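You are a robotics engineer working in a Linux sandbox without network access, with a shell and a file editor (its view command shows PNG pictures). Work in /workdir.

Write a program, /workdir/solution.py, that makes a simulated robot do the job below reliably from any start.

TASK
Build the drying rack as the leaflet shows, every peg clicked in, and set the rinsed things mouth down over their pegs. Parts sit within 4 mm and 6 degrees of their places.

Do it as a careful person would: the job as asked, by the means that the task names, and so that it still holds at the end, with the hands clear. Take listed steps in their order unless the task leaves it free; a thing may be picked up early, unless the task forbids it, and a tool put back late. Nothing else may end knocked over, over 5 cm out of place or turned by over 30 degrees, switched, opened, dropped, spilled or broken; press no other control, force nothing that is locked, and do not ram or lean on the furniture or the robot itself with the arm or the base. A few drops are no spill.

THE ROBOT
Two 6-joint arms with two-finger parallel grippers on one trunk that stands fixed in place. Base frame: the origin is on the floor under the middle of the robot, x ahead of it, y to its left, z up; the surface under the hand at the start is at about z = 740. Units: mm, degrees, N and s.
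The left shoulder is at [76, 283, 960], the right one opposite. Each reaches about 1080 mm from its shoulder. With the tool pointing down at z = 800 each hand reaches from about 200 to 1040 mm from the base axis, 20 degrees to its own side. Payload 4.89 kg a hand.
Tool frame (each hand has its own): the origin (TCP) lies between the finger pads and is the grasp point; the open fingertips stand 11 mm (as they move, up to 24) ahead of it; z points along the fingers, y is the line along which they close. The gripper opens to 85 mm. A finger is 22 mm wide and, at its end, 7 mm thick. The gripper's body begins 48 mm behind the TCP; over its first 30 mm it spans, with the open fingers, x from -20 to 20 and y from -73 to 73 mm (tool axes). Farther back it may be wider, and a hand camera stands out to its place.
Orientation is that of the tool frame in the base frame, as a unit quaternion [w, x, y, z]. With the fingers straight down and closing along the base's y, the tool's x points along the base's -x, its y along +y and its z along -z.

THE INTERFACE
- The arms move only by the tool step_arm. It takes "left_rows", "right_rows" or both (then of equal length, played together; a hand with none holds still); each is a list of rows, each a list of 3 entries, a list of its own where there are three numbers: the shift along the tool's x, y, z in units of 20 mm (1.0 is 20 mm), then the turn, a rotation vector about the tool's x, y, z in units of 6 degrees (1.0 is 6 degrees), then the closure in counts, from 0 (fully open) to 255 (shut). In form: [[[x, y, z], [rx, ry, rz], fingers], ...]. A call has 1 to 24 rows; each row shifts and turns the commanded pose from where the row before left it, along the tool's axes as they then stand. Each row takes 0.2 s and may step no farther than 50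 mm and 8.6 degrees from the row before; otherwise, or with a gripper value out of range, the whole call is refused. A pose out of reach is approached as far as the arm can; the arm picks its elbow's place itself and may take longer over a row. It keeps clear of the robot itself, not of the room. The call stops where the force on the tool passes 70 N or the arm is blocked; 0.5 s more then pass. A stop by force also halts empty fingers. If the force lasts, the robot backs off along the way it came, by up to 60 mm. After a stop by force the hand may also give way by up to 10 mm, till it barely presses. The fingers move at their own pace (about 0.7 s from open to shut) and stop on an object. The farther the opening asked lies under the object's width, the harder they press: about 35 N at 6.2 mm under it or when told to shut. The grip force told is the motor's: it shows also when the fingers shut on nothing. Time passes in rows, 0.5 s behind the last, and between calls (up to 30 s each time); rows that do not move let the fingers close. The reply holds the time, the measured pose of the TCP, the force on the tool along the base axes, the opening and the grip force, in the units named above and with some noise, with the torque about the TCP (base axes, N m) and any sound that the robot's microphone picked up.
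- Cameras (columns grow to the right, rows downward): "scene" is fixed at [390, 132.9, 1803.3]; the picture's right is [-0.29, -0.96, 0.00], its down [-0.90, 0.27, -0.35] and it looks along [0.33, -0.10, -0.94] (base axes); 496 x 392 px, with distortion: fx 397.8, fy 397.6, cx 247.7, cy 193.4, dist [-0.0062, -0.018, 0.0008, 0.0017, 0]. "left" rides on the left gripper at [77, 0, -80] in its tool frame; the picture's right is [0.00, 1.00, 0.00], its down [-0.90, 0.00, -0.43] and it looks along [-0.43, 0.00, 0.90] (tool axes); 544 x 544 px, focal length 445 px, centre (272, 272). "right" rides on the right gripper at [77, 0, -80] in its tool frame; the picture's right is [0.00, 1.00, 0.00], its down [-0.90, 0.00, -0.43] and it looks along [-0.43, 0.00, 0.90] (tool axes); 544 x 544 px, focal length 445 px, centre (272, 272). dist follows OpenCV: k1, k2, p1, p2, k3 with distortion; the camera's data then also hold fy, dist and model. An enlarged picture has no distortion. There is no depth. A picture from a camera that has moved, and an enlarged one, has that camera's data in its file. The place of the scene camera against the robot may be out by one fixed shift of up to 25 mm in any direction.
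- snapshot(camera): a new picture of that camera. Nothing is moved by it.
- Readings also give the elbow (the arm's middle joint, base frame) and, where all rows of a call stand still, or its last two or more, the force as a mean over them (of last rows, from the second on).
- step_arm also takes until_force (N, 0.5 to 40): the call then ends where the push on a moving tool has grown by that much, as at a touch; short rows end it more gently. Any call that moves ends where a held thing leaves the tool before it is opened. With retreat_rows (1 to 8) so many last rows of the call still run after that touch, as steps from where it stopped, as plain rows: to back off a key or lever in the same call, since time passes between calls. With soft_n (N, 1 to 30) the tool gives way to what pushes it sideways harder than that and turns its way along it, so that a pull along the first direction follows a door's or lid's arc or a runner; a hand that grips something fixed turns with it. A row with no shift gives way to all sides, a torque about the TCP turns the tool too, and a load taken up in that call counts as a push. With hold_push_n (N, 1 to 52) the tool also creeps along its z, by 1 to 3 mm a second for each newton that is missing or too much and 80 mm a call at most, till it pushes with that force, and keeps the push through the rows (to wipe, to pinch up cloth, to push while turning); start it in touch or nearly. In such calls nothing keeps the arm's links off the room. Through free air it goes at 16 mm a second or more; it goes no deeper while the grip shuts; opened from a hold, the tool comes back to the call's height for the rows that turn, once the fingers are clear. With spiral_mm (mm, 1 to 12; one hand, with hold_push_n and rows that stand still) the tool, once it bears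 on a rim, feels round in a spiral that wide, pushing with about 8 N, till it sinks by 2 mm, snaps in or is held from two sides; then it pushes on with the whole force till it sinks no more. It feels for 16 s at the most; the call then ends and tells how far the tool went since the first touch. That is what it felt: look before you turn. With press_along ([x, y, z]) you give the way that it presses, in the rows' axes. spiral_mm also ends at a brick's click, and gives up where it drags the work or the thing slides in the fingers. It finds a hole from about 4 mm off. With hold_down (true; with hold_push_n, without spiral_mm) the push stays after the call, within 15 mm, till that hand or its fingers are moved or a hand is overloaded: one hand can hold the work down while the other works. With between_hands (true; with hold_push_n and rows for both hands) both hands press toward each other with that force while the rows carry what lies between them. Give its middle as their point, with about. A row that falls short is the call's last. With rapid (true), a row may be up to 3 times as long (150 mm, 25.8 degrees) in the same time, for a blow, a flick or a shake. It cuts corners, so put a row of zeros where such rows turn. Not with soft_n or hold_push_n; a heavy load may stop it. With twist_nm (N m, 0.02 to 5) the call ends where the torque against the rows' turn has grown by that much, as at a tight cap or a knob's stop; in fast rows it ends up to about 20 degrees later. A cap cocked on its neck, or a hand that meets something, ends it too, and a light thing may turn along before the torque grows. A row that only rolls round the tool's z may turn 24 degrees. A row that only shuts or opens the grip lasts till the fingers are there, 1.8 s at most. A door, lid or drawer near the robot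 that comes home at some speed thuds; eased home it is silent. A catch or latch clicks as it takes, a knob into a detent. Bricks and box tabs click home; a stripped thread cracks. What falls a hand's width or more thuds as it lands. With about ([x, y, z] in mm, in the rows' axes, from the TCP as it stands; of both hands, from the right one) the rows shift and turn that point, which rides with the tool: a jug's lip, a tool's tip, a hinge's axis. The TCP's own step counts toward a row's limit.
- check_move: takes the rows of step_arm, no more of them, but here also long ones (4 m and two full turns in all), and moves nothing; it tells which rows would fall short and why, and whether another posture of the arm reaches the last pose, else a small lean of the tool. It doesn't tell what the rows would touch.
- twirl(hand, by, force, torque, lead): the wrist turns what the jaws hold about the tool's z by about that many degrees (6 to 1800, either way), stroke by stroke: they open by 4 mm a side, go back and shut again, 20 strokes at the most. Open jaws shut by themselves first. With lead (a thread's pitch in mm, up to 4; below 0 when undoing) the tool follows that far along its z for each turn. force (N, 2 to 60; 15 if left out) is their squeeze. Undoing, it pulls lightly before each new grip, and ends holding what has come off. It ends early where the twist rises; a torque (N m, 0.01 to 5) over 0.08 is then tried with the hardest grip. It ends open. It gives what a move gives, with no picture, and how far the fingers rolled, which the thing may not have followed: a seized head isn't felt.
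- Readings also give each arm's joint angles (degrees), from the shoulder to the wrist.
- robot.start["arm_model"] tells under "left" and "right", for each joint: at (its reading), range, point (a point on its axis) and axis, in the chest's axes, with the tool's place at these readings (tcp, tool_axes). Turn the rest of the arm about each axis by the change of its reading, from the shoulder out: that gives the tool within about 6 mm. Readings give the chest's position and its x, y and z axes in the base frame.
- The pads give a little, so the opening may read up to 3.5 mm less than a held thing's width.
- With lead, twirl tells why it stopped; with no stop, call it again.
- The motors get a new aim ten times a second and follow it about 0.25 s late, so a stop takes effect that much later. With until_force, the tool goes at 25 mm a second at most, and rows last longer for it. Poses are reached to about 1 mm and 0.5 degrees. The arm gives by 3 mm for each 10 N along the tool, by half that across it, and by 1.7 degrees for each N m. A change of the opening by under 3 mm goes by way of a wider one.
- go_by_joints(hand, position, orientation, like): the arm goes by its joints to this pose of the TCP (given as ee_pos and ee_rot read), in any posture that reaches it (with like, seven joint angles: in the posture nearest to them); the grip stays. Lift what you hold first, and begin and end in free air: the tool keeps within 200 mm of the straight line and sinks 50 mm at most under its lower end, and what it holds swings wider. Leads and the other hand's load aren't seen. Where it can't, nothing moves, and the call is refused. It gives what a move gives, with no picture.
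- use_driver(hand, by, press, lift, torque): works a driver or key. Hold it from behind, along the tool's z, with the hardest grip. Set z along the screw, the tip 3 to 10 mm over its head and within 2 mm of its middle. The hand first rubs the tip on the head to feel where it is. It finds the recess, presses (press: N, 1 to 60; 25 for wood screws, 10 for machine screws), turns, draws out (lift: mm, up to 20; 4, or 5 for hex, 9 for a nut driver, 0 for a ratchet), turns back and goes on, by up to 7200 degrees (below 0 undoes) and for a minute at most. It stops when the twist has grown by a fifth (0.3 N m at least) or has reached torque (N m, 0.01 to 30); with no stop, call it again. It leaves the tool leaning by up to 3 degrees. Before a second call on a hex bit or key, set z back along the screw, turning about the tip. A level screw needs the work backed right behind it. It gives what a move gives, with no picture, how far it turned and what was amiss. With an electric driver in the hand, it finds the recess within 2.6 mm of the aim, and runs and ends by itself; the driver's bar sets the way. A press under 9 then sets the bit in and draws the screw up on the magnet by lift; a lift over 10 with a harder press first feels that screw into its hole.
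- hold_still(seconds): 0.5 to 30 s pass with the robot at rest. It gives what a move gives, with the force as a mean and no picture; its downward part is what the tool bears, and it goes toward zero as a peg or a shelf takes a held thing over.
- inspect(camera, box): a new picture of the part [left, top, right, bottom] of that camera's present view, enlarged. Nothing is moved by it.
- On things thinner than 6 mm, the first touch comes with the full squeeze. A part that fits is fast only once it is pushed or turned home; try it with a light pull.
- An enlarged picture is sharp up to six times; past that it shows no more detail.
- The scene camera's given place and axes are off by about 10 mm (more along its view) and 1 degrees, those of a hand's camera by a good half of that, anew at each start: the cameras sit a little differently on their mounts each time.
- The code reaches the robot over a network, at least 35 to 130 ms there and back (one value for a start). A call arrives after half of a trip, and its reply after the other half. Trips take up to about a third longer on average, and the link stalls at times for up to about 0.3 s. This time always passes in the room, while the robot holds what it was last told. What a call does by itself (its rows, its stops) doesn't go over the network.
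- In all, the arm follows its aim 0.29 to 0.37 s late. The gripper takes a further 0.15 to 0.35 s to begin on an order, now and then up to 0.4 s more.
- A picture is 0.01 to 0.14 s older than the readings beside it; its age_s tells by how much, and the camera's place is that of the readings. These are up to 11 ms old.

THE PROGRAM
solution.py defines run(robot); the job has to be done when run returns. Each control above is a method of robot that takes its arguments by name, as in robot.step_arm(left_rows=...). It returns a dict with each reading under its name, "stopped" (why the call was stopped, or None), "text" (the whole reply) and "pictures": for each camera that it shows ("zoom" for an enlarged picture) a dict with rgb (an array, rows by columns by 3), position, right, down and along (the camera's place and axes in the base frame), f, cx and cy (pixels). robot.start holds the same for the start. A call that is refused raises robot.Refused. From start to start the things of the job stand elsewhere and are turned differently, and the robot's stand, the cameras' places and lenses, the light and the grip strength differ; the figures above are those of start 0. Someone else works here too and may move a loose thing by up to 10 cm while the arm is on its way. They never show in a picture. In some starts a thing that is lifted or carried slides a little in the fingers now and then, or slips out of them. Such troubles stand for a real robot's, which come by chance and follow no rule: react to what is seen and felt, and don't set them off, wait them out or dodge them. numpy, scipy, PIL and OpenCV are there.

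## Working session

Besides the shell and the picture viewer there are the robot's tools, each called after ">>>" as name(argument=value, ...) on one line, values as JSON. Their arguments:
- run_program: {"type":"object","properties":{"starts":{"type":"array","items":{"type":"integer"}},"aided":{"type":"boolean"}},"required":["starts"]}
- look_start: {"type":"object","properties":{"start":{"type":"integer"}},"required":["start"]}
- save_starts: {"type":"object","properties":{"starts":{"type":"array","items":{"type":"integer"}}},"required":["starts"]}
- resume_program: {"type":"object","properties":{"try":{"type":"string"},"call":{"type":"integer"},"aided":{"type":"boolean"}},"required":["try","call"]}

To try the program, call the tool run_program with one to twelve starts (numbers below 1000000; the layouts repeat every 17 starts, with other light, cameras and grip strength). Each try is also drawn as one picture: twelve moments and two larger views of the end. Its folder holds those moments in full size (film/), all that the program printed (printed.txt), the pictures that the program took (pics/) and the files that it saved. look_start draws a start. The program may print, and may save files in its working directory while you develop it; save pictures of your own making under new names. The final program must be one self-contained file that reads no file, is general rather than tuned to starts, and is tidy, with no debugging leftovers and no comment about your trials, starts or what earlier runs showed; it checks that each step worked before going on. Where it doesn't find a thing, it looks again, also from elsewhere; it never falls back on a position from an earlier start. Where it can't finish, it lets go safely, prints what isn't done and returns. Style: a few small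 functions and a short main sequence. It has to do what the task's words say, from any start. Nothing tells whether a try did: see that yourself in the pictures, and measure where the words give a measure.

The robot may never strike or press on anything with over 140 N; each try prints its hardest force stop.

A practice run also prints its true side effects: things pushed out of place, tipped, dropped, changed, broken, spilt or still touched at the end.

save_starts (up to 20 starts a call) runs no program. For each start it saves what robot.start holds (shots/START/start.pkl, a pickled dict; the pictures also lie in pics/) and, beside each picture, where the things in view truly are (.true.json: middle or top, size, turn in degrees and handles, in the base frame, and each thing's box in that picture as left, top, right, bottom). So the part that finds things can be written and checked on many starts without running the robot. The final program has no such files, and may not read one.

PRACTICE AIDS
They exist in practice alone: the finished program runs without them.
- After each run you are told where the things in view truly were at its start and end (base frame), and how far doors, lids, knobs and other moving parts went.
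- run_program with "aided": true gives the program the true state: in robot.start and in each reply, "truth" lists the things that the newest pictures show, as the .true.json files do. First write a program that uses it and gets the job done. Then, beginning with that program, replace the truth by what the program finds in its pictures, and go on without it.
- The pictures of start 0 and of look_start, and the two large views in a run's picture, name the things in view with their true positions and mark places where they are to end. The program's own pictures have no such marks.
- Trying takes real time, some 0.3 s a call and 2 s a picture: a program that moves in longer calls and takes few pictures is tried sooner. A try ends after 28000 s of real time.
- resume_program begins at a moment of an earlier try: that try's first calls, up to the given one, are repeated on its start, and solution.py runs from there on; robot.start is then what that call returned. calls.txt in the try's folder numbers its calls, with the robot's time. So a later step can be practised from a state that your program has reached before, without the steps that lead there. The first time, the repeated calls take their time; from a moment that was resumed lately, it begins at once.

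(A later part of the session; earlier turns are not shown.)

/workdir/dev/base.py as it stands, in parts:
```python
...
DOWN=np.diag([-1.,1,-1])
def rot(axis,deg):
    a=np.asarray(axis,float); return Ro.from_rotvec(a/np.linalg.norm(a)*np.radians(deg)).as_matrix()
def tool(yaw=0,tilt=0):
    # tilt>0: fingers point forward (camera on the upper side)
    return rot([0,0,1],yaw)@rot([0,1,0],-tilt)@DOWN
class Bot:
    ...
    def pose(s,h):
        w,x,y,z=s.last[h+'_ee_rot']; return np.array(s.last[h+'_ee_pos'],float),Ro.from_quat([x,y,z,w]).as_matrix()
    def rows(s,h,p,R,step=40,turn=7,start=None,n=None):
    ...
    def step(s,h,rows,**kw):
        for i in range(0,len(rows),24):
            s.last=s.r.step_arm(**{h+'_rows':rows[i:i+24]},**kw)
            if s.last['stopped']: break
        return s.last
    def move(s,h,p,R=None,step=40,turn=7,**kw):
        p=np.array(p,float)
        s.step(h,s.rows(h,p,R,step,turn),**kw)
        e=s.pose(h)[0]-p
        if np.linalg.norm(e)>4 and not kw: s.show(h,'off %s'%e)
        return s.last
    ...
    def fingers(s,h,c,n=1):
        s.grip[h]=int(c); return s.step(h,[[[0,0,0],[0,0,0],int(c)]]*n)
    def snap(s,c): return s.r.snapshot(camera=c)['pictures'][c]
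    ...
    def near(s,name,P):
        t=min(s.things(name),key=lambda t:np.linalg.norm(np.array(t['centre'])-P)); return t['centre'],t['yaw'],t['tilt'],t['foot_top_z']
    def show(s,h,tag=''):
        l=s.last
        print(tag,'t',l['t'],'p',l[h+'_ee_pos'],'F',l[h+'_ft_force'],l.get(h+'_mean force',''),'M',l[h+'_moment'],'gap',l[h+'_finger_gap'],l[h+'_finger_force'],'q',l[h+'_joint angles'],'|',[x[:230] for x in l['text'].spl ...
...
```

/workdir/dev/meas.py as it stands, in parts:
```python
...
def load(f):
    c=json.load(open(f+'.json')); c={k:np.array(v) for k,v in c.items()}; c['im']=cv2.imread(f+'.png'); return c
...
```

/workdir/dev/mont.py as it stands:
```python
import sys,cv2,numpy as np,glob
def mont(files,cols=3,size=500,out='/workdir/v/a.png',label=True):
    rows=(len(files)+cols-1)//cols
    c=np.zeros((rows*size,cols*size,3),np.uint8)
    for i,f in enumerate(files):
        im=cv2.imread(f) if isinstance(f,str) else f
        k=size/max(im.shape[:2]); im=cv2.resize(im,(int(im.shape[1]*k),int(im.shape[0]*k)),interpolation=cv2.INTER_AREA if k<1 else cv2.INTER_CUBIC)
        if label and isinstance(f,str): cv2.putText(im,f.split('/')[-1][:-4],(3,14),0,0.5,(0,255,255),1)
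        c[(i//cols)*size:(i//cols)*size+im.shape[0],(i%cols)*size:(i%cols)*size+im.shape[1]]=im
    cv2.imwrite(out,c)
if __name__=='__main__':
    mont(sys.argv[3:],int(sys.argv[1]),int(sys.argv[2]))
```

View /workdir/v/a.png

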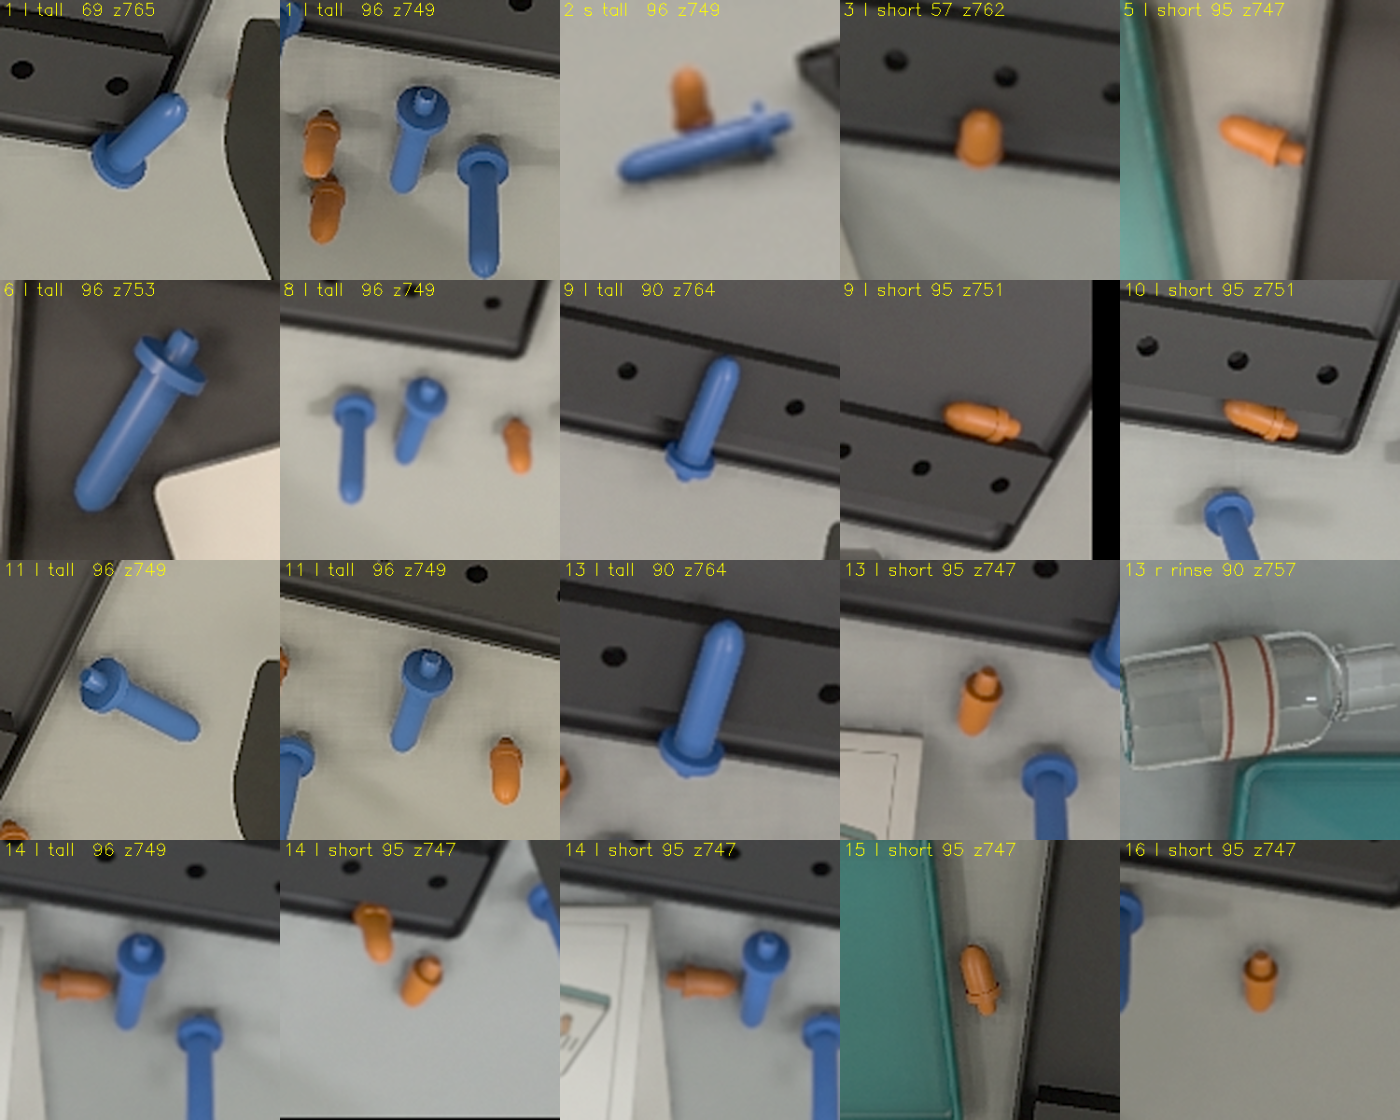

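```bash
cd /workdir
cat >> dev/base.py <<'E'
SIDE={'left':1,'right':-1}
def unit(v): return v/np.linalg.norm(v)
def ik(h,p,R):
    s=SIDE[h]; v=p-242*R[:,2]-[60,420*s,960]; d=np.hypot(v[0],v[1])
    a=np.arctan2(v[1],v[0])+s*np.arcsin(134/d)
    rad=np.array([np.cos(a),np.sin(a),0]); lat=np.array([-np.sin(a),np.cos(a),0])
    sw=np.arcsin(R[:,2]@lat); u=unit(np.cross(R[:,2],lat)); pitch=np.arctan2(-u[2],u@rad)
    roll=np.arctan2(np.cross(-u,R[:,0])@-R[:,2],-u@R[:,0])
    w=v-100*u; rho=w@rad; e=np.arccos((rho**2+w[2]**2-425**2-392**2)/(2*425*392))
    sh=np.arctan2(rho,w[2])-np.arctan2(392*np.sin(e),425+392*np.cos(e))
    return np.degrees([a,pitch,sw,roll]),np.degrees([-s*a,sh,e,sh+e-pitch,np.pi/2+s*sw,s*roll])
def orient(w): return rot([0,0,1],w[0])@rot([0,1,0],w[1])@rot([1,0,0],w[2])@rot([0,0,1],w[3])@DOWN
def jmove(b,h,p,R,step=40):
    p=np.array(p,float); p0,R0=b.pose(h); w0=ik(h,p0,R0)[0]; w1,q=ik(h,p,R)
    n=int(max(2,np.linalg.norm(p-p0)/step,np.linalg.norm(w1-w0)/6))+1; rows=[]; cur=(p0,R0)
    for i in range(1,n+1):
        nx=(p0+(p-p0)*i/n,orient(w0+(w1-w0)*i/n)); rows+=b.rows(h,*nx,start=cur,step=49,turn=8.5); cur=nx
    b.step(h,rows); b.show(h,'jm %s err %s'%(q.round(0),b.pose(h)[0]-p))
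def frame(z,x):
    z=unit(np.array(z,float)); y=unit(np.cross(z,x)); return np.stack([np.cross(y,z),y,z],1)
E
cat > dev/e4.py <<'E'
def run(robot):
    b=Bot(robot); b.grip['left']=170
    b.move('left',[560,200,1000]); b.fingers('left',100)
    h='right'; P=np.array([483,-270,740.])
    b.fingers(h,70); jmove(b,h,P+[0,0,180],DOWN); b.move(h,P+[0,0,62],DOWN,step=20); b.fingers(h,255); b.show(h,'grip'); b.snap(h)
    b.move(h,P+[0,0,240],DOWN); b.fingers(h,255,3); b.show(h,'lifted')
    H=np.array([560,0,1000.]); ax=rot([0,0,1],-50)@[1,0,0]   # left tool z
    RR=frame(-ax,[0,0,1]); RL=frame(ax,np.cross([0,0,1],ax))
    for R in (RR,frame(-ax,[0,0,-1])): print(ik('right',H,R))
    for R in (RL,frame(ax,-np.cross([0,0,1],ax))): print(ik('left',H,R))
    jmove(b,h,H+ax*22,RR)
    pl=H-ax*38
    if abs(ik('left',pl,RL)[0][3])>100: RL=frame(ax,-np.cross([0,0,1],ax))
    jmove(b,'left',pl-ax*110,RL); b.snap('left'); b.snap('right'); print(b.near('rinsed bottle',H),H)
    b.move('left',pl,RL,step=10,until_force=5); b.show('left','in'); b.snap('left')
    b.fingers('left',255); b.show('left','closed'); b.show('right')
    b.fingers('right',70); b.show('right'); b.move('right',H+ax*130,RR,step=25); b.snap('left'); b.snap('right'); print(b.near('rinsed bottle',H),b.pose('left'))
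    jmove(b,h,[560,-300,1000],DOWN)
    G=np.array([709.5,-69,764]); R=tool(-90)
    jmove(b,'left',G+[0,0,190],R); b.move('left',G+[0,0,78+60],R); b.snap('left'); print(b.near('rinsed bottle',G))
    b.move('left',G+[0,0,70],R,step=4,until_force=4); b.show('left','down')
    b.fingers('left',110); b.move('left',G+[0,0,190],R,step=20); b.snap('left'); print(b.near('rinsed bottle',G))
    # gripper shape
    jmove(b,'left',[620,120,980],tool(0)); b.fingers('left',150)
    jmove(b,'right',[620,-200,1000],rot([1,0,0],25)@frame([0,1,-1.],[0,0,1])) 
    b.snap('right'); print(b.pose('left'))
    jmove(b,'left',[620,120,980],tool(90)); b.snap('right'); print(b.pose('left'))
E
cat dev/base.py dev/e4.py > solution.py; tail -3 runs/008_start0/calls.txt
```

```text
147 178.8 s step_arm
148 180.9 s step_arm
149 180.9 s snapshot
```

>>> resume_program(try="runs/008_start0", call=149, aided=true)

```text
start 0: the program ran to its end; ended at 245 s after 34 calls; force stops 0; side effects: none; picture: runs/009_start0/film.png
truly, at the start (base frame, mm): drip tray middle [665.0, -38.0, 748.0], turned -90.0 degrees; peg deck middle [615.0, 349.0, 765.0], turned -58.0 degrees; rinsed bottle middle [445.0, -407.0, 780.0], turned -134.0 degrees; rinsed bottle middle [878.0, -382.0, 780.0], turned -49.0 degrees; rinsed bottle middle [483.0, -270.0, 780.0], turned 140.0 degrees; rinsed bottle middle [798.0, -321.0, 784.0], turned 43.0 degrees; measuring cup middle [495.0, 12.0, 761.0], turned -170.0 degrees; yellow funnel middle [696.0, -399.0, 772.0], turned 33.0 degrees; lens pot middle [694.0, -283.0, 762.0], turned -43.0 degrees; tall peg middle [841.0, 439.0, 771.0], turned 168.0 degrees; tall peg middle [684.0, 143.0, 775.0], turned -65.0 degrees; tall peg middle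 [646.0, 116.0, 771.0], turned -172.0 degrees; tall peg middle [773.0, -146.0, 771.0], turned 44.0 degrees; short peg middle [850.0, 300.0, 756.0], turned -59.0 degrees; short peg middle [890.0, 357.0, 756.0], turned 41.0 degrees; short peg middle [817.0, 381.0, 768.0], turned 80.0 degrees
truly, at the end (base frame, mm): drip tray middle [666.0, -38.0, 748.0], turned -90.0 degrees; peg deck middle [666.0, -40.0, 763.0], turned -90.0 degrees; rinsed bottle middle [445.0, -407.0, 780.0], turned -134.0 degrees; rinsed bottle middle [878.0, -382.0, 780.0], turned -49.0 degrees; rinsed bottle middle [709.0, -71.0, 804.0], turned 40.0 degrees; rinsed bottle middle [798.0, -321.0, 784.0], turned 43.0 degrees; measuring cup middle [495.0, 12.0, 761.0], turned -170.0 degrees; yellow funnel middle [696.0, -399.0, 772.0], turned 33.0 degrees; lens pot middle [694.0, -283.0, 762.0], turned -43.0 degrees; tall peg middle [709.0, -70.0, 783.0], turned 79.0 degrees; tall peg middle [709.0, -130.0, 783.0], turned -63.0 degrees; tall peg middle [646.0, 116.0, 771.0], turned -172.0 degrees; tall peg middle [773.0, -146.0, 771.0], turned 44.0 degrees; short peg middle [625.0, -120.0, 768.0], turned -148.0 degrees; short peg middle [890.0, 357.0, 756.0], turned 41.0 degrees; short peg middle [817.0, 381.0, 768.0], turned 80.0 degrees
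36.1, -90.5] | []
([559.0, -1.0, 999.0], 40.0, 90, [975.0, 1022.0]) [ 560.    0. 1000.]
in t 210.0 p [536.1, 29.3, 999.9] F [0.0, 0.4, 0.0]  M [0.0, -0.01, 0.0] gap 52.5 0.1 q [12.0, 40.6, 0.0, 127.6, 258.5, 52.0, -89.7] | []
closed t 211.9 p [535.9, 29.5, 999.4] F [-1.0, 0.4, -0.2] [-0.07, 0.25, -0.15] M [-0.02, 0.09, -0.07] gap 33.5 34.8 q [12.0, 40.5, 0.0, 127.7, 258.3, 52.0, -89.9] | []
 t 211.9 p [574.2, -18.9, 999.1] F [1.3, -0.6, 2.6] [0.27, -0.11, 1.29] M [0.16, 0.07, 0.04] gap 33.7 35.0 q [6.9, 49.6, 0.0, 60.7, 20.2, 33.2, -0.1] | []
 t 213.3 p [574.2, -18.9, 999.1] F [0.3, 0.3, -1.6] [0.22, -0.18, 0.91] M [0.02, -0.02, -0.03] gap 62.1 0.0 q [6.9, 49.6, 0.0, 60.7, 20.2, 33.2, -0.1] | []
([560.0, -2.0, 1000.0], 40.0, 90, [976.0, 1024.0]) (array([536.1,  29.1, 999.9]), array([[ 0.77, -0.  ,  0.64],
       [ 0.64,  0.  , -0.77],
       [-0.  ,  1.  ,  0.  ]]))
jm [ -2.   4. 107. 111.  90.  -2.] err [-0.8 -1.9 -0.7] t 219.4 p [559.2, -301.9, 999.3] F [0.4, 0.0, 0.2]  M [0.01, -0.03, 0.0] gap 62.1 0.1 q [-1.8, 4.1, 0.0, 107.2, 111.2, 90.0, -1.7] | []
jm [ 27.  47.  50.  98.  90. -63.] err [-1.   0.9  1.4] t 223.7 p [708.5, -68.1, 955.4] F [-0.5, -0.2, -0.1]  M [0.0, -0.01, 0.01] gap 33.5 34.6 q [27.5, 47.2, 0.0, 50.3, 97.4, 90.1, -62.4] | []
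([711.0, -70.0, 862.0], 40.0, 180, [822.0, 902.0])
down t 228.7 p [709.4, -69.5, 842.7] F [0.0, 1.5, 0.3]  M [0.07, -0.04, -0.01] gap 33.5 34.7 q [27.6, 51.9, 0.0, 58.6, 110.6, 90.1, -62.3] | ["stopped in row 17 (left hand): the force on the tool changed by as much as was asked; the commanded pose now lies on the row's line, as far along as the tool got"]
([709.0, -71.0, 804.0], 40.0, 180, [764.0, 844.0])
jm [ 16.  21.  89. 110.  90.  16.] err [ 0.  -1.   0.3] t 235.4 p [620.0, 119.0, 980.3] F [0.4, -0.3, -0.4]  M [0.03, -0.01, 0.02] gap 48.9 0.0 q [16.1, 21.0, 0.0, 89.1, 110.4, 90.1, 16.2] | []
jm [-15.  19. 105.  90.  25.  53.] err [ 0.1 -0.3  1. ] t 240.7 p [620.1, -200.3, 1001.0] F [1.0, 0.2, 0.0]  M [0.01, 0.0, 0.03] gap 62.1 0.1 q [-14.6, 19.0, 0.0, 105.3, 89.4, 24.6, 52.6] | []
(array([619.7, 118.8, 980.7]), array([[-1.  ,  0.  ,  0.01],
       [ 0.  ,  1.  ,  0.  ],
       [-0.01,  0.  , -1.  ]]))
jm [ 16.  21.  89. 110.  90. 106.] err [ 0.8  0.9 -0.2] t 244.4 p [620.8, 120.9, 979.8] F [0.0, -0.3, 0.1]  M [0.01, 0.0, 0.04] gap 34.7 0.1 q [16.0, 21.2, 0.0, 88.8, 109.8, 90.2, 105.7] | []
(array([620.8, 120.9, 979.8]), array([[-0.01, -1.  , -0.  ],
       [-1.  ,  0.01,  0.01],
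       [-0.01,  0.  , -1.  ]]))
```

```bash
cd /workdir; head -9 runs/009_start0/printed.txt | cut -c1-230; python3 dev/mont.py 4 420 $(ls runs/009_start0/pics/*.png | tail -n 12 | grep -v scene| sed -n '2,4p;5p;7,9p;10p')
```

```text
jm [  2.   1. 124. 125.  90.   2.] err [-1.1 -0.1 -0.1] t 187.6 p [481.9, -270.1, 919.9] F [-0.6, 0.8, 0.0]  M [-0.03, 0.04, 0.02] gap 62.6 0.1 q [2.3, 0.7, 0.0, 124.0, 124.7, 90.2, 2.3] | []
grip t 191.5 p [483.1, -270.0, 802.7] F [0.5, -0.4, -0.5] [0.02, -0.03, 0.2] M [0.0, 0.02, 0.0] gap 33.7 35.1 q [2.2, 15.0, 0.0, 131.2, 146.2, 90.0, 2.2] | []
lifted t 194.5 p [484.5, -269.1, 980.3] F [0.0, 0.2, 0.6] [0.1, 0.04, 0.21] M [0.01, 0.01, 0.0] gap 33.7 35.1 q [2.2, -3.7, 0.0, 118.1, 114.4, 89.8, 2.1] | []
(array([ 8.6, 90. , 58.6,  0. ]), array([ 8.6 , 48.42, 62.83, 21.25, 31.4 , -0.  ]))
(array([  8.6,  90. ,  58.6, 180. ]), array([   8.6 ,   48.42,   62.83,   21.25,   31.4 , -180.  ]))
(array([-15.51, -90.  , -34.49, -90.  ]), array([ 15.51,  41.95, 121.67, 253.62,  55.51, -90.  ]))
(array([-15.51, -90.  , -34.49,  90.  ]), array([ 15.51,  41.95, 121.67, 253.62,  55.51,  90.  ]))
jm [ 7. 50. 61. 20. 33. -0.] err [-0.34 -1.55 -1.5 ] t 198.8 p [573.8, -18.4, 998.5] F [0.1, -0.7, -0.7]  M [-0.03, -0.01, -0.05] gap 33.7 35.0 q [6.9, 49.6, 0.0, 60.8, 20.4, 33.2, 0.0] | []
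jm [ -3.  39. 145. 273.  37. -90.] err [-0.57  1.73  1.3 ] t 203.9 p [464.3, 115.1, 1001.3] F [0.3, 1.1, 0.0]  M [-0.02, 0.02, -0.01] gap 52.5 0.0 q [-3.6, 38.2, 0.0, 145.0, 272.8, 36.1, -90.5] | []
```

View /workdir/v/a.png

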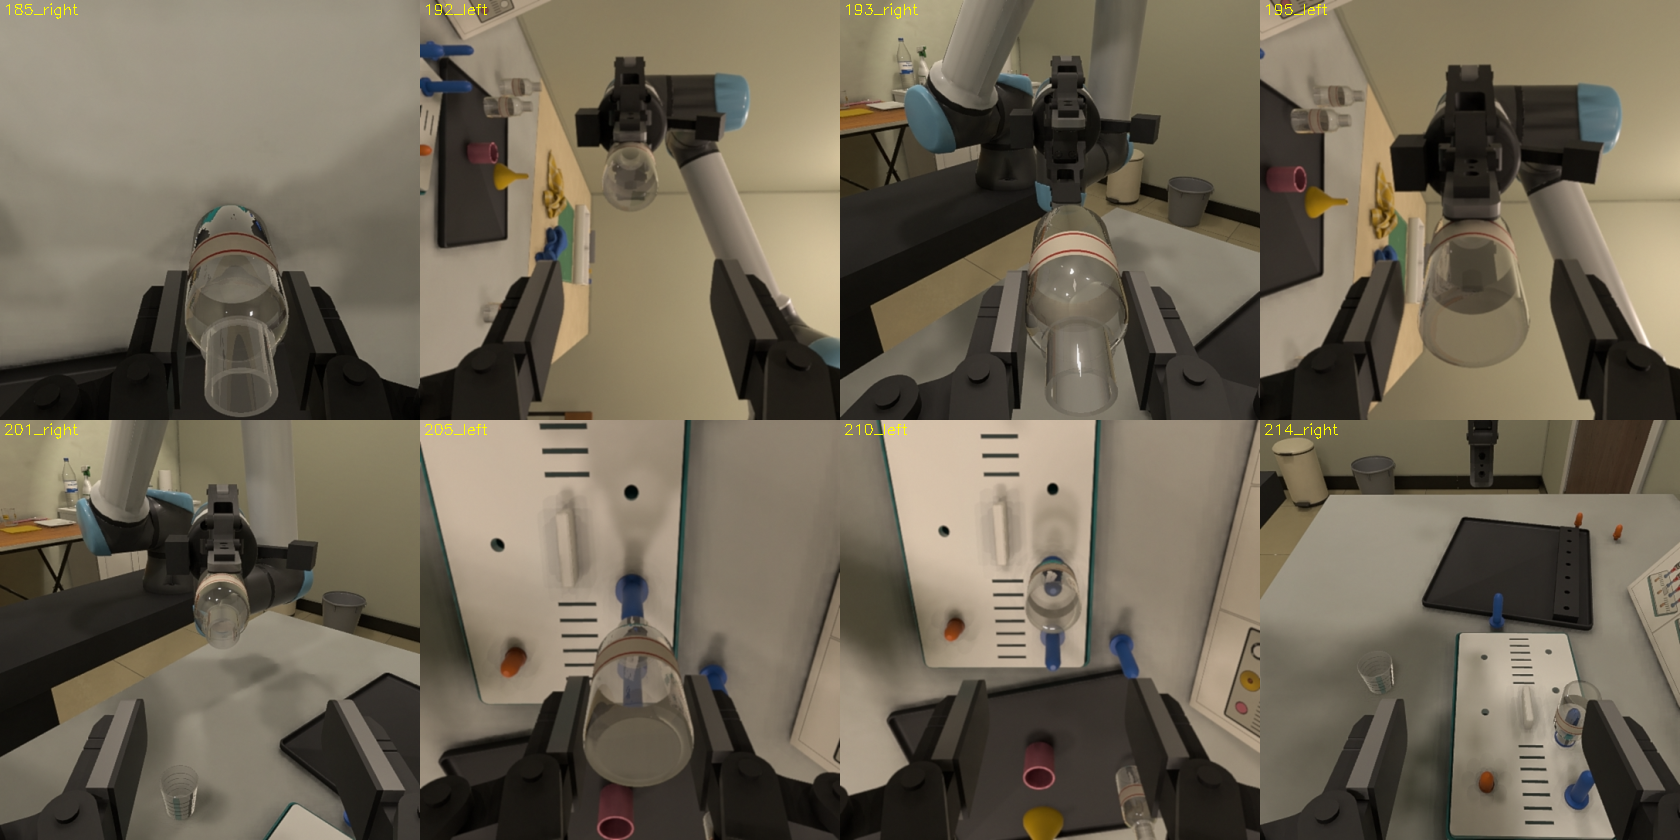

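```bash
cd /workdir
cat > dev/p1.py <<'E'
"""Build the drying rack and set the rinsed things mouth down over its pegs.

Lengths are in mm and angles in degrees. A pose is a pair (position, rotation matrix) in the base frame.
"""
from dataclasses import dataclass
from functools import lru_cache
from itertools import product

import cv2
import numpy as np
from scipy.ndimage import map_coordinates
from scipy.optimize import least_squares
from scipy.spatial.transform import Rotation

X, Y, Z = np.eye(3)
TABLE = 740.0
DOWN = np.diag([-1.0, 1.0, -1.0])


class Trouble(Exception):
    """A step did not work out."""


# ---------------------------------------------------------------- geometry

def unit(v):
    return v / np.maximum(np.linalg.norm(v, axis=-1, keepdims=True), 1e-9)


def turn(axis, degrees=1.0):
    return Rotation.from_rotvec(np.asarray(axis, float) * degrees, degrees=True).as_matrix()


def angle(a, b):
    return np.degrees(np.arccos(np.clip(unit(a) @ unit(b), -1, 1)))


def gap_xy(a, b):
    return np.hypot(*(np.asarray(a)[:2] - np.asarray(b)[:2]))


def frame(axis):
    """A rotation whose z is the axis and whose y is level."""
    y = np.cross(Z, axis)
    y = unit(y) if np.linalg.norm(y) > 1e-6 else Y
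    return np.column_stack([np.cross(y, axis), y, axis])


def place(pose, points):
    return pose[0] + np.asarray(points, float) @ pose[1].T


def chain(a, b):
    return place(a, b[0]), a[1] @ b[1]


def inverse(pose):
    return -pose[0] @ pose[1], pose[1].T


def shifted(pose, by):
    return pose[0] + by, pose[1]


def nudged(pose, step):
    """The pose after a shift (step[:3]) and a turn (step[3:]) along its own axes."""
    return chain(pose, (step[:3], turn(step[3:])))


# ---------------------------------------------------------------- arms

UPPER_ARM, FOREARM, WRIST_OFFSET, WRIST_LINK, TOOL_LENGTH = 425, 392, 134, 100, 242
CAMERA_AT, CAMERA_ALONG, CAMERA_DOWN = np.array([77, 0, -80.0]), np.array([-0.43, 0, 0.903]), np.array([-0.903, 0, -0.43])


def counts(gap):
    return int(np.clip((86.5 - gap) / 0.342, 0, 255))


def tip_reach(gap):
    """How far the fingertips stand ahead of the TCP at this opening."""
    return np.interp(gap, [0, 11, 31, 52, 70, 85], [24, 24.3, 23.5, 20.5, 16.3, 11])


class Arm:
    """One arm: its kinematics, its commanded pose, its camera's correction and what it holds."""

    def __init__(self, robot, name):
        self.robot, self.name, self.side = robot, name, 1 if name == "left" else -1
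        self.base = np.add(robot.start["chest position"], robot.start["arm_model"][name]["point"][0])
        self.reply, self.grip, self.held, self.lens = robot.start, 0, None, np.zeros(6)
        self.aim = self.pose

    def read(self, key):
        return np.array(self.reply[f"{self.name}_{key}"], float)

    @property
    def pose(self):
        return self.read("ee_pos"), Rotation.from_quat(np.roll(self.read("ee_rot"), -1)).as_matrix()

    def posture(self, pose):
        """Heading, pitch, swing and roll of the wrist, and the room left to the nearest joint limit."""
        along = pose[1][:, 2]
        v = pose[0] - TOOL_LENGTH * along - self.base
        heading = np.arctan2(v[1], v[0]) + self.side * np.arcsin(min(1, WRIST_OFFSET / np.hypot(v[0], v[1])))
        c, s = np.cos(heading), np.sin(heading)
        ahead, aside = along[0] * c + along[1] * s, along[1] * c - along[0] * s
        pitch = np.arctan2(-ahead, -along[2])
        link = np.array([c * np.cos(pitch), s * np.cos(pitch), -np.sin(pitch)])
        out, up = v[0] * c + v[1] * s - WRIST_LINK * np.cos(pitch), v[2] - WRIST_LINK * link[2]
        span = (out ** 2 + up ** 2 - UPPER_ARM ** 2 - FOREARM ** 2) / (2 * UPPER_ARM * FOREARM)
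        elbow = np.arccos(np.clip(span, -1, 1))
        shoulder = np.arctan2(out, up) - np.arctan2(FOREARM * np.sin(elbow), UPPER_ARM + FOREARM * np.cos(elbow))
        roll = np.arctan2(-link @ pose[1][:, 1], -link @ pose[1][:, 0])
        wrist = np.degrees([heading, pitch, np.arcsin(np.clip(aside, -1, 1)), roll])
        elbow, bend = np.degrees([elbow, shoulder + elbow - pitch])
        return wrist, min(elbow - 14, 150 - elbow, bend + 55, 262 - bend, 72 - abs(wrist[2]), 172 - abs(wrist[3]))

    def line(self, start, end, stride=45.0):
        """Poses on a straight line, the wrist's joints turning evenly."""
        a, b = self.posture(start)[0], self.posture(end)[0]
        n = int(max(np.linalg.norm(end[0] - start[0]) / stride, np.linalg.norm(b - a) / 6.5)) + 1
        return [(start[0] + (end[0] - start[0]) * t, orientation(a + (b - a) * t)) for t in np.arange(1, n + 1) / n]

    def path(self, *waypoints, stride=45.0):
        stops = (self.aim,) + waypoints
        return [pose for a, b in zip(stops, stops[1:]) for pose in self.line(a, b, stride)]

    def rows(self, poses):
        rows = []
        for pose in poses:
            shift, rotation = chain(inverse(self.aim), pose)
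            rows.append([(shift / 20).tolist(), (Rotation.from_matrix(rotation).as_rotvec(degrees=True) / 6).tolist(), self.grip])
            self.aim = pose
        return rows

    def move(self, *waypoints, stride=45.0, **options):
        return play({self: self.path(*waypoints, stride=stride)}, **options)

    def fingers(self, gap):
        """Sets the opening and returns the one reached."""
        self.grip = counts(gap)
        play({self: [self.aim]})
        return float(self.read("finger_gap"))

    def look(self, at=None, radius=None):
        """A picture of the hand's camera: the whole view, or enlarged round a point."""
        if at is None:
            return View(self.robot.snapshot(camera=self.name)["pictures"][self.name], self)
        mount = (CAMERA_AT, np.column_stack([Y, CAMERA_DOWN, CAMERA_ALONG]))
        x, y, depth = place(inverse(nudged(chain(self.pose, mount), self.lens)), at)
        half = np.clip(445 * radius / depth, 46, 272)
        u, v = np.clip(272 + 445 * np.array([x, y]) / depth, half, 544 - half)
        box = [int(u - half), int(v - half), int(u - half) + int(2 * half), int(v - half) + int(2 * half)]
        return View(self.robot.inspect(camera=self.name, box=box)["pictures"]["zoom"], self)


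def orientation(wrist):
    heading, pitch, swing, roll = wrist
    return Rotation.from_euler("ZYX", [heading, pitch, swing], degrees=True).as_matrix() @ turn(Z, roll) @ DOWN


def play(paths, **options):
    """Runs the arms through their poses together. Returns why the move stopped early, if it did."""
    length = max(map(len, paths.values()))
    for i in range(0, length, 24):
        rows = {f"{arm.name}_rows": arm.rows((poses + poses[-1:] * length)[i:min(i + 24, length)]) for arm, poses in paths.items()}
        reply = next(iter(paths)).robot.step_arm(**rows, **options)
        stopped = reply["stopped"] or ("out of reach" if "out of reach" in reply["text"] else None)
        for arm in paths:
            arm.reply = reply
            if stopped:
                arm.aim = arm.pose
        if stopped:
            return stopped
    return None


def viewpoint(target, distance, yaw=0.0, lean=0.0, swing=0.0):
    """The tool pose whose camera has the target in the middle of its view."""
    rotation = orientation([yaw, lean, swing, 0])
    return target - rotation @ (CAMERA_AT + CAMERA_ALONG * distance), rotation


# ---------------------------------------------------------------- pictures

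class View:
    """A picture of a hand's camera, with the camera's place as corrected."""

    def __init__(self, picture, arm):
        self.rgb = cv2.GaussianBlur(picture["rgb"].astype(np.float32), (0, 0), 0.6)
        self.gray = self.rgb.mean(axis=2) + 1
        self.f, self.centre = picture["f"], np.array([picture["cx"], picture["cy"]]) - 0.5
        axes = np.column_stack([picture["right"], picture["down"], picture["along"]])
        self.stated = np.array(picture["position"], float), Rotation.from_matrix(axes).as_matrix()
        self.pose = nudged(self.stated, arm.lens)
        self.tool, self.gap = arm.pose, float(arm.read("finger_gap"))

    def pixels(self, points, pose=None):
        position, axes = pose or self.pose
        local = (points - position) @ axes
        return self.centre + self.f * local[..., :2] / np.maximum(local[..., 2:], 1)

    def rays(self, pixels):
        flat = (np.asarray(pixels, float) - self.centre) / self.f
        return unit(np.concatenate([flat, np.ones_like(flat[..., :1])], axis=-1) @ self.pose[1].T)

    def on_level(self, pixels, z):
        rays = self.rays(pixels)
        return self.pose[0] + rays * (z - self.pose[0][2]) / np.minimum(rays[..., 2:], -1e-3)

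    def scale(self, point):
        """Pixels for one mm at this point."""
        return self.f / max((point - self.pose[0]) @ self.pose[1][:, 2], 1)


def blobs(mask, least=6):
    """The pixel coordinates of each connected patch."""
    count, labels, stats, _ = cv2.connectedComponentsWithStats(mask.astype(np.uint8))
    for i in range(1, count):
        left, top, width, height, area = stats[i]
        if area >= least:
            yield np.argwhere(labels[top:top + height, left:left + width] == i)[:, ::-1] + [left, top]


# ---------------------------------------------------------------- the deck

DECK_TOP = TABLE + 20
SLOTS = np.array([(side * (40 + 12 * i), 7, 0) for side in (-1, 1) for i in range(7)], float)
HOLES = np.array([(-90, 44, 0), (-30, 44, 0), (30, 44, 0), (90, 44, 0), (-80, -40, 0), (0, -40, 0), (80, -40, 0)], float)
FIN = np.array([0, 7, 22.0])


def deck_marks(view, z):
    """The pixels of the middles of dark slots and of round holes in a pale surface at this height."""
    size = int(14 * view.f / (view.pose[0][2] - z)) | 1
    paper = cv2.morphologyEx(view.gray, cv2.MORPH_CLOSE, np.ones((size, size), np.uint8))
    ink = 1 - view.gray / paper
    slots, holes = [], []
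    for pixels in blobs((ink > 0.3) & (paper > 70)):
        if pixels.min() < 2 or np.any(pixels.max(axis=0) > np.array(ink.shape[::-1]) - 3):
            continue
        points = view.on_level(pixels, z)
        narrow, long = np.sqrt(12 * np.abs(np.linalg.eigvalsh(np.cov(points[:, :2].T))))
        middle = view.pixels(np.average(points, axis=0, weights=ink[pixels[:, 1], pixels[:, 0]]))
        if 23.5 < long < 29 and 1.5 < narrow < 5.5:
            slots.append(middle)
        elif 4 < narrow and long < 10:
            holes.append(middle)
    return np.reshape(slots, (-1, 2)), np.reshape(holes, (-1, 2))


def distances(a, b):
    return np.linalg.norm(a[:, None] - b[None], axis=2)


def spot_deck(view, z=DECK_TOP):
    """The rough pose of the deck from its slots and holes in one picture, or None."""
    slots, holes = (view.on_level(marks, z) for marks in deck_marks(view, z))
    best, pose = 0, None
    if len(slots) < 6 or len(holes) < 2:
        return None
    for i, j in np.argwhere(abs(distances(slots, slots) - 48) < 4):
        rotation = turn(Z, np.degrees(np.arctan2(*(slots[j] - slots[i])[1::-1])))
        for slot in SLOTS:
            guess = slots[i] - rotation @ slot, rotation
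            slot_hits = np.clip(1.5 - distances(place(guess, SLOTS), slots).min(axis=1) / 4, 0, 1).sum()
            hole_hits = np.clip(1.5 - distances(place(guess, HOLES), holes).min(axis=1) / 6, 0, 1).sum()
            if slot_hits > 5 and hole_hits > 1.5 and slot_hits + 2 * hole_hits > best:
                best, pose = slot_hits + 2 * hole_hits, guess
    return pose


def match_slots(view, deck):
    """The slots that show near where this deck pose has them: their deck coordinates and pixels."""
    pixels = deck_marks(view, deck[0][2])[0]
    apart = distances(view.on_level(pixels, deck[0][2]), place(deck, SLOTS))
    near = apart.min(axis=1) < 5
    return SLOTS[apart.argmin(axis=1)[near]], pixels[near]


def calibrate(arm, views):
    """Corrects the place of the arm's camera from several pictures of the deck. Returns the deck's pose."""
    seen = [(view, deck) for view in views if (deck := spot_deck(view))]
    if len(seen) < 4:
        raise Trouble("the deck shows in too few pictures")
    matches = [(view, *match_slots(view, deck)) for view, deck in seen]

    def misses(x):
        deck = nudged(seen[0][1], x[6:])
        parts = [(view.pixels(place(deck, slots), nudged(view.stated, x[:6])) - pixels).ravel() for view, slots, pixels in matches]
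        return np.concatenate(parts + [x[:3] / 100, x[3:6] / 10, x[9:10]])

    fit = least_squares(misses, least_squares(misses, np.zeros(12)).x, loss="cauchy", f_scale=0.5)
    if np.median(abs(fit.fun)) > 0.6:
        raise Trouble("the pictures of the deck disagree")
    arm.lens = fit.x[:6]
    for view in views:
        view.pose = nudged(view.stated, arm.lens)
    return nudged(seen[0][1], fit.x[6:])
E
cat > dev/off.py <<'E'
"offline helpers"
import sys,json,pickle,glob,os,types,cv2,numpy as np
sys.path.insert(0,'/workdir/dev')
from mont import mont
np.set_printoptions(precision=2,suppress=True,linewidth=170)
def source():
    return ''.join(open(f).read() for f in sorted(glob.glob('/workdir/dev/p[0-9].py')))
exec(compile(source(),'sol','exec'))
class FakeRobot:
    def __init__(s,start): s.start=start
def start_views(s):
    d=pickle.load(open(f'/workdir/shots/{s}/start.pkl','rb')); r=FakeRobot(d)
    arms={h:Arm(r,h) for h in('left','right')}
    return arms,{h:View(d['pictures'][h],arms[h]) for h in arms}
def truth0(s):
    T={}
    for c in ['scene','left','right']:
        for t in json.load(open(f'/workdir/shots/{s}/pics/000_{c}.true.json'))['things']: T[(t['name'],tuple(t['centre']))]=t
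    return list(T.values())
def yaw(R): return np.degrees(np.arctan2(R[1,0],R[0,0]))
E
cat > /tmp/d.py <<'E'
exec(open('/workdir/dev/off.py').read())
for s in range(17):
    arms,v=start_views(s); t=[t for t in truth0(s) if t['name']=='peg deck'][0]
    d=spot_deck(v['left']); sl,ho=deck_marks(v['left'],760)
    print(s,len(sl),len(ho),None if d is None else ((d[0]-t['centre'])[:2],round(yaw(d[1])-t['yaw'],1)), spot_deck(v['right']) is not None)
a=arms['left']; 
for w in ([10,20,30,40],[-30,-80,-50,-120]):
    R=orientation(w); ww,_=a.posture((np.array([600,100,900.]),R)); print(ww,abs(orientation(ww)-R).max())
E
python3 /tmp/d.py
```

```text
0 15 7 (array([-2.55,  1.75]), np.float64(0.9)) False
1 12 7 (array([-0.6 , -3.09]), np.float64(0.2)) False
2 14 9 (array([ 8.14, -1.9 ]), np.float64(-0.3)) False
3 14 7 (array([ 0.1 , -3.54]), np.float64(-0.0)) False
4 14 9 (array([ 1.28, -6.06]), np.float64(-0.1)) False
5 9 5 (array([-0.66,  6.53]), np.float64(-0.7)) False
6 12 7 (array([4.08, 4.46]), np.float64(0.1)) False
7 14 7 (array([ 4.05, -3.05]), np.float64(0.5)) False
8 14 9 (array([0.29, 1.58]), np.float64(0.7)) False
9 10 4 (array([-1.34, -5.93]), np.float64(-0.6)) False
10 8 8 (array([-6.68, -1.6 ]), np.float64(0.0)) False
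11 14 7 (array([-1.22,  4.24]), np.float64(-0.1)) False
12 14 9 (array([3.03, 3.91]), np.float64(0.0)) False
13 7 4 (array([-0.26,  0.72]), np.float64(1.0)) False
14 14 8 (array([2.37, 4.15]), np.float64(0.2)) False
15 14 8 (array([2.63, 8.19]), np.float64(0.1)) False
16 14 8 (array([-2.37, -5.72]), np.float64(0.0)) False
[-23.9   32.81  14.46  72.77] 1.1102230246251565e-16
[   5.94  -29.37  -82.64 -172.74] 1.9984014443252818e-15
```

>>> save_starts(starts=[17,18,19,20,21,22,23,24,25,26,27,28,29,30,31,32,33])

```text
shots/17: start.pkl, pics/000_scene.true.json, pics/000_right.true.json, pics/000_left.true.json
shots/18: start.pkl, pics/000_scene.true.json, pics/000_right.true.json, pics/000_left.true.json
shots/19: start.pkl, pics/000_scene.true.json, pics/000_right.true.json, pics/000_left.true.json
shots/20: start.pkl, pics/000_scene.true.json, pics/000_right.true.json, pics/000_left.true.json
shots/21: start.pkl, pics/000_scene.true.json, pics/000_right.true.json, pics/000_left.true.json
shots/22: start.pkl, pics/000_scene.true.json, pics/000_right.true.json, pics/000_left.true.json
shots/23: start.pkl, pics/000_scene.true.json, pics/000_right.true.json, pics/000_left.true.json
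shots/24: start.pkl, pics/000_scene.true.json, pics/000_right.true.json, pics/000_left.true.json
shots/25: start.pkl, pics/000_scene.true.json, pics/000_right.true.json, pics/000_left.true.json
shots/26: start.pkl, pics/000_scene.true.json, pics/000_right.true.json, pics/000_left.true.json
shots/27: start.pkl, pics/000_scene.true.json, pics/000_right.true.json, pics/000_left.true.json
shots/28: start.pkl, pics/000_scene.true.json, pics/000_right.true.json, pics/000_left.true.json
shots/29: start.pkl, pics/000_scene.true.json, pics/000_right.true.json, pics/000_left.true.json
shots/30: start.pkl, pics/000_scene.true.json, pics/000_right.true.json, pics/000_left.true.json
shots/31: start.pkl, pics/000_scene.true.json, pics/000_right.true.json, pics/000_left.true.json
shots/32: start.pkl, pics/000_scene.true.json, pics/000_right.true.json, pics/000_left.true.json
shots/33: start.pkl, pics/000_scene.true.json, pics/000_right.true.json, pics/000_left.true.json
```

```bash
cd /workdir; cat > /tmp/d.py <<'E'
exec(open('/workdir/dev/off.py').read())
out=[];H={}
for s in range(34):
    arms,v=start_views(s)
    if s>=17:
        a={tuple(t['centre']) for t in truth0(s)}; b={tuple(t['centre']) for t in truth0(s-17)}
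        print(s,len(a),len(b),len(a&b),[ (t['name'],t['centre'],t['tilt']) for t in truth0(s) if tuple(t['centre']) not in b and t['name']!='job tray'],end=' ')
        out.append(v['right'].rgb[:,:,::-1].astype(np.uint8))
    for h in v:
        im=v[h].rgb; g=v[h].gray
        w=np.median(im[g>np.percentile(g,60)],axis=0)
        if s>=17: print(w.round(),end=' ')
        for t in json.load(open(f'shots/{s}/pics/000_{h}.true.json'))['things']:
            if 'box' not in t or t['name'] in('rinsed bottle','measuring cup','peg deck','job tray'): continue
            b=t['box']; p=im[b[1]:b[3],b[0]:b[2]].reshape(-1,3)
            if len(p)<150 or b[3]>370 or min(b[:2])<2 or b[2]>541: continue
            for k,q in (('raw',p),('wb',p/w*w.mean())):
                hsv=cv2.cvtColor(q[None].astype(np.float32)/255,cv2.COLOR_RGB2HSV)[0]
                m=hsv[:,1]*hsv[:,2]; sel=hsv[m>np.percentile(m,75)]; sel[:,0]=(sel[:,0]+90)%360-90
                H.setdefault((t['name'],k),[]).append(np.median(sel,axis=0))
    if s>=17: print()
for k,v in sorted(H.items()): print(k,len(v),np.percentile(v,[0,10,50,90,100],axis=0).T.round(2).tolist())
mont(out[:12],4,400)
E
python3 /tmp/d.py
```

```text
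17 16 16 15 [] [195. 189. 170.] [135. 131. 118.] 
18 16 16 14 [('rinsed bottle', [461.0, -235.0, 780.0], 0), ('rinsed bottle', [687.0, -532.0, 780.0], 0)] [188. 183. 164.] [178. 178. 163.] 
19 16 16 11 [('peg deck', [602.0, 247.0, 765.0], 2), ('rinsed bottle', [609.0, -360.0, 784.0], 0), ('rinsed bottle', [701.0, -327.0, 784.0], 0), ('yellow funnel', [948.0, -388.0, 768.0], 0), ('lens pot', [465.0, -108.0, 758.0], 0)] [135. 146. 141.] [141. 148. 141.] 
20 16 16 12 [('rinsed bottle', [861.0, -391.0, 780.0], 0), ('yellow funnel', [428.0, -324.0, 768.0], 0), ('tall peg', [553.0, 94.0, 783.0], 0), ('tall peg', [516.0, 134.0, 775.0], 0)] [183. 184. 172.] [137. 139. 129.] 
21 16 16 16 [] [144. 148. 145.] [123. 131. 131.] 
22 16 16 16 [] [147. 148. 134.] [134. 137. 123.] 
23 16 16 14 [('tall peg', [789.0, 428.0, 771.0], 0), ('short peg', [786.0, 388.0, 756.0], 0)] [174. 164. 143.] [217. 215. 191.] 
24 16 16 15 [('rinsed bottle', [847.0, -578.0, 780.0], 0)] [208. 210. 191.] [174. 166. 143.] 
25 16 16 12 [('peg deck', [619.0, 349.0, 765.0], 1), ('rinsed bottle', [803.0, -397.0, 780.0], 0), ('rinsed bottle', [564.0, -389.0, 784.0], 0), ('rinsed bottle', [604.0, -287.0, 784.0], 0)] [131. 144. 143.] [105. 114. 113.] 
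26 16 16 12 [('rinsed bottle', [446.0, -298.0, 780.0], 0), ('rinsed bottle', [893.0, -351.0, 780.0], 0), ('measuring cup', [677.0, -496.0, 761.0], 0), ('yellow funnel', [491.0, -217.0, 768.0], 0)] [170. 166. 140.] [135. 137. 120.] 
27 16 16 16 [] [204. 197. 176.] [152. 160. 148.] 
28 16 16 9 [('rinsed bottle', [589.0, -107.0, 780.0], 0), ('rinsed bottle', [971.0, -352.0, 780.0], 0), ('rinsed bottle', [787.0, -520.0, 780.0], 0), ('rinsed bottle', [496.0, -454.0, 780.0], 0), ('yellow funnel', [582.0, 1.0, 768.0], 0), ('tall peg', [837.0, 446.0, 749.0], 96), ('short peg', [911.0, 400.0, 756.0], 0)] [192. 184. 170.] [158. 153. 141.] 
29 16 16 14 [('short peg', [705.0, 199.0, 760.0], 0)] [140. 144. 140.] [135. 134. 126.] 
30 16 16 16 [] [180. 196. 195.] [145. 150. 147.] 
31 16 16 10 [('drip tray', [567.0, -151.0, 748.0], 0), ('rinsed bottle', [918.0, -392.0, 780.0], 0), ('measuring cup', [684.0, -319.0, 765.0], 0), ('yellow funnel', [674.0, -594.0, 768.0], 0), ('tall peg', [697.0, 4.0, 771.0], 0), ('tall peg', [851.0, 119.0, 749.0], 96)] [120. 116.  99.] [143. 145. 129.] 
32 16 16 16 [] [145. 145. 137.] [145. 147. 140.] 
33 16 16 15 [('rinsed bottle', [522.0, -553.0, 780.0], 0)] [198. 188. 167.] [153. 154. 141.] 
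('lens pot', 'raw') 14 [[-21.29, -17.16, -8.2, -2.85, 3.21], [0.34, 0.36, 0.39, 0.45, 0.46], [0.28, 0.34, 0.43, 0.57, 0.59]]
('lens pot', 'wb') 14 [[-19.58, -18.94, -17.01, -13.42, -12.52], [0.36, 0.36, 0.41, 0.44, 0.5], [0.3, 0.31, 0.43, 0.55, 0.58]]
('short peg', 'raw') 42 [[22.02, 23.01, 24.23, 25.63, 26.7], [0.73, 0.78, 0.82, 0.87, 0.87], [0.42, 0.49, 0.63, 0.73, 0.85]]
('short peg', 'wb') 42 [[21.53, 22.63, 23.97, 25.0, 25.44], [0.71, 0.76, 0.81, 0.85, 0.86], [0.42, 0.45, 0.61, 0.69, 0.78]]
('tall peg', 'raw') 39 [[214.67, 216.66, 217.92, 219.0, 219.87], [0.58, 0.61, 0.67, 0.7, 0.73], [0.27, 0.36, 0.46, 0.57, 0.63]]
('tall peg', 'wb') 39 [[219.14, 219.81, 220.38, 220.85, 221.49], [0.6, 0.66, 0.7, 0.72, 0.73], [0.3, 0.37, 0.49, 0.61, 0.67]]
('yellow funnel', 'raw') 5 [[45.12, 45.23, 45.72, 47.74, 48.87], [0.74, 0.79, 0.88, 0.93, 0.93], [0.49, 0.52, 0.56, 0.65, 0.7]]
('yellow funnel', 'wb') 5 [[46.37, 46.52, 47.2, 48.18, 48.59], [0.73, 0.77, 0.88, 0.92, 0.92], [0.47, 0.49, 0.53, 0.63, 0.68]]
```

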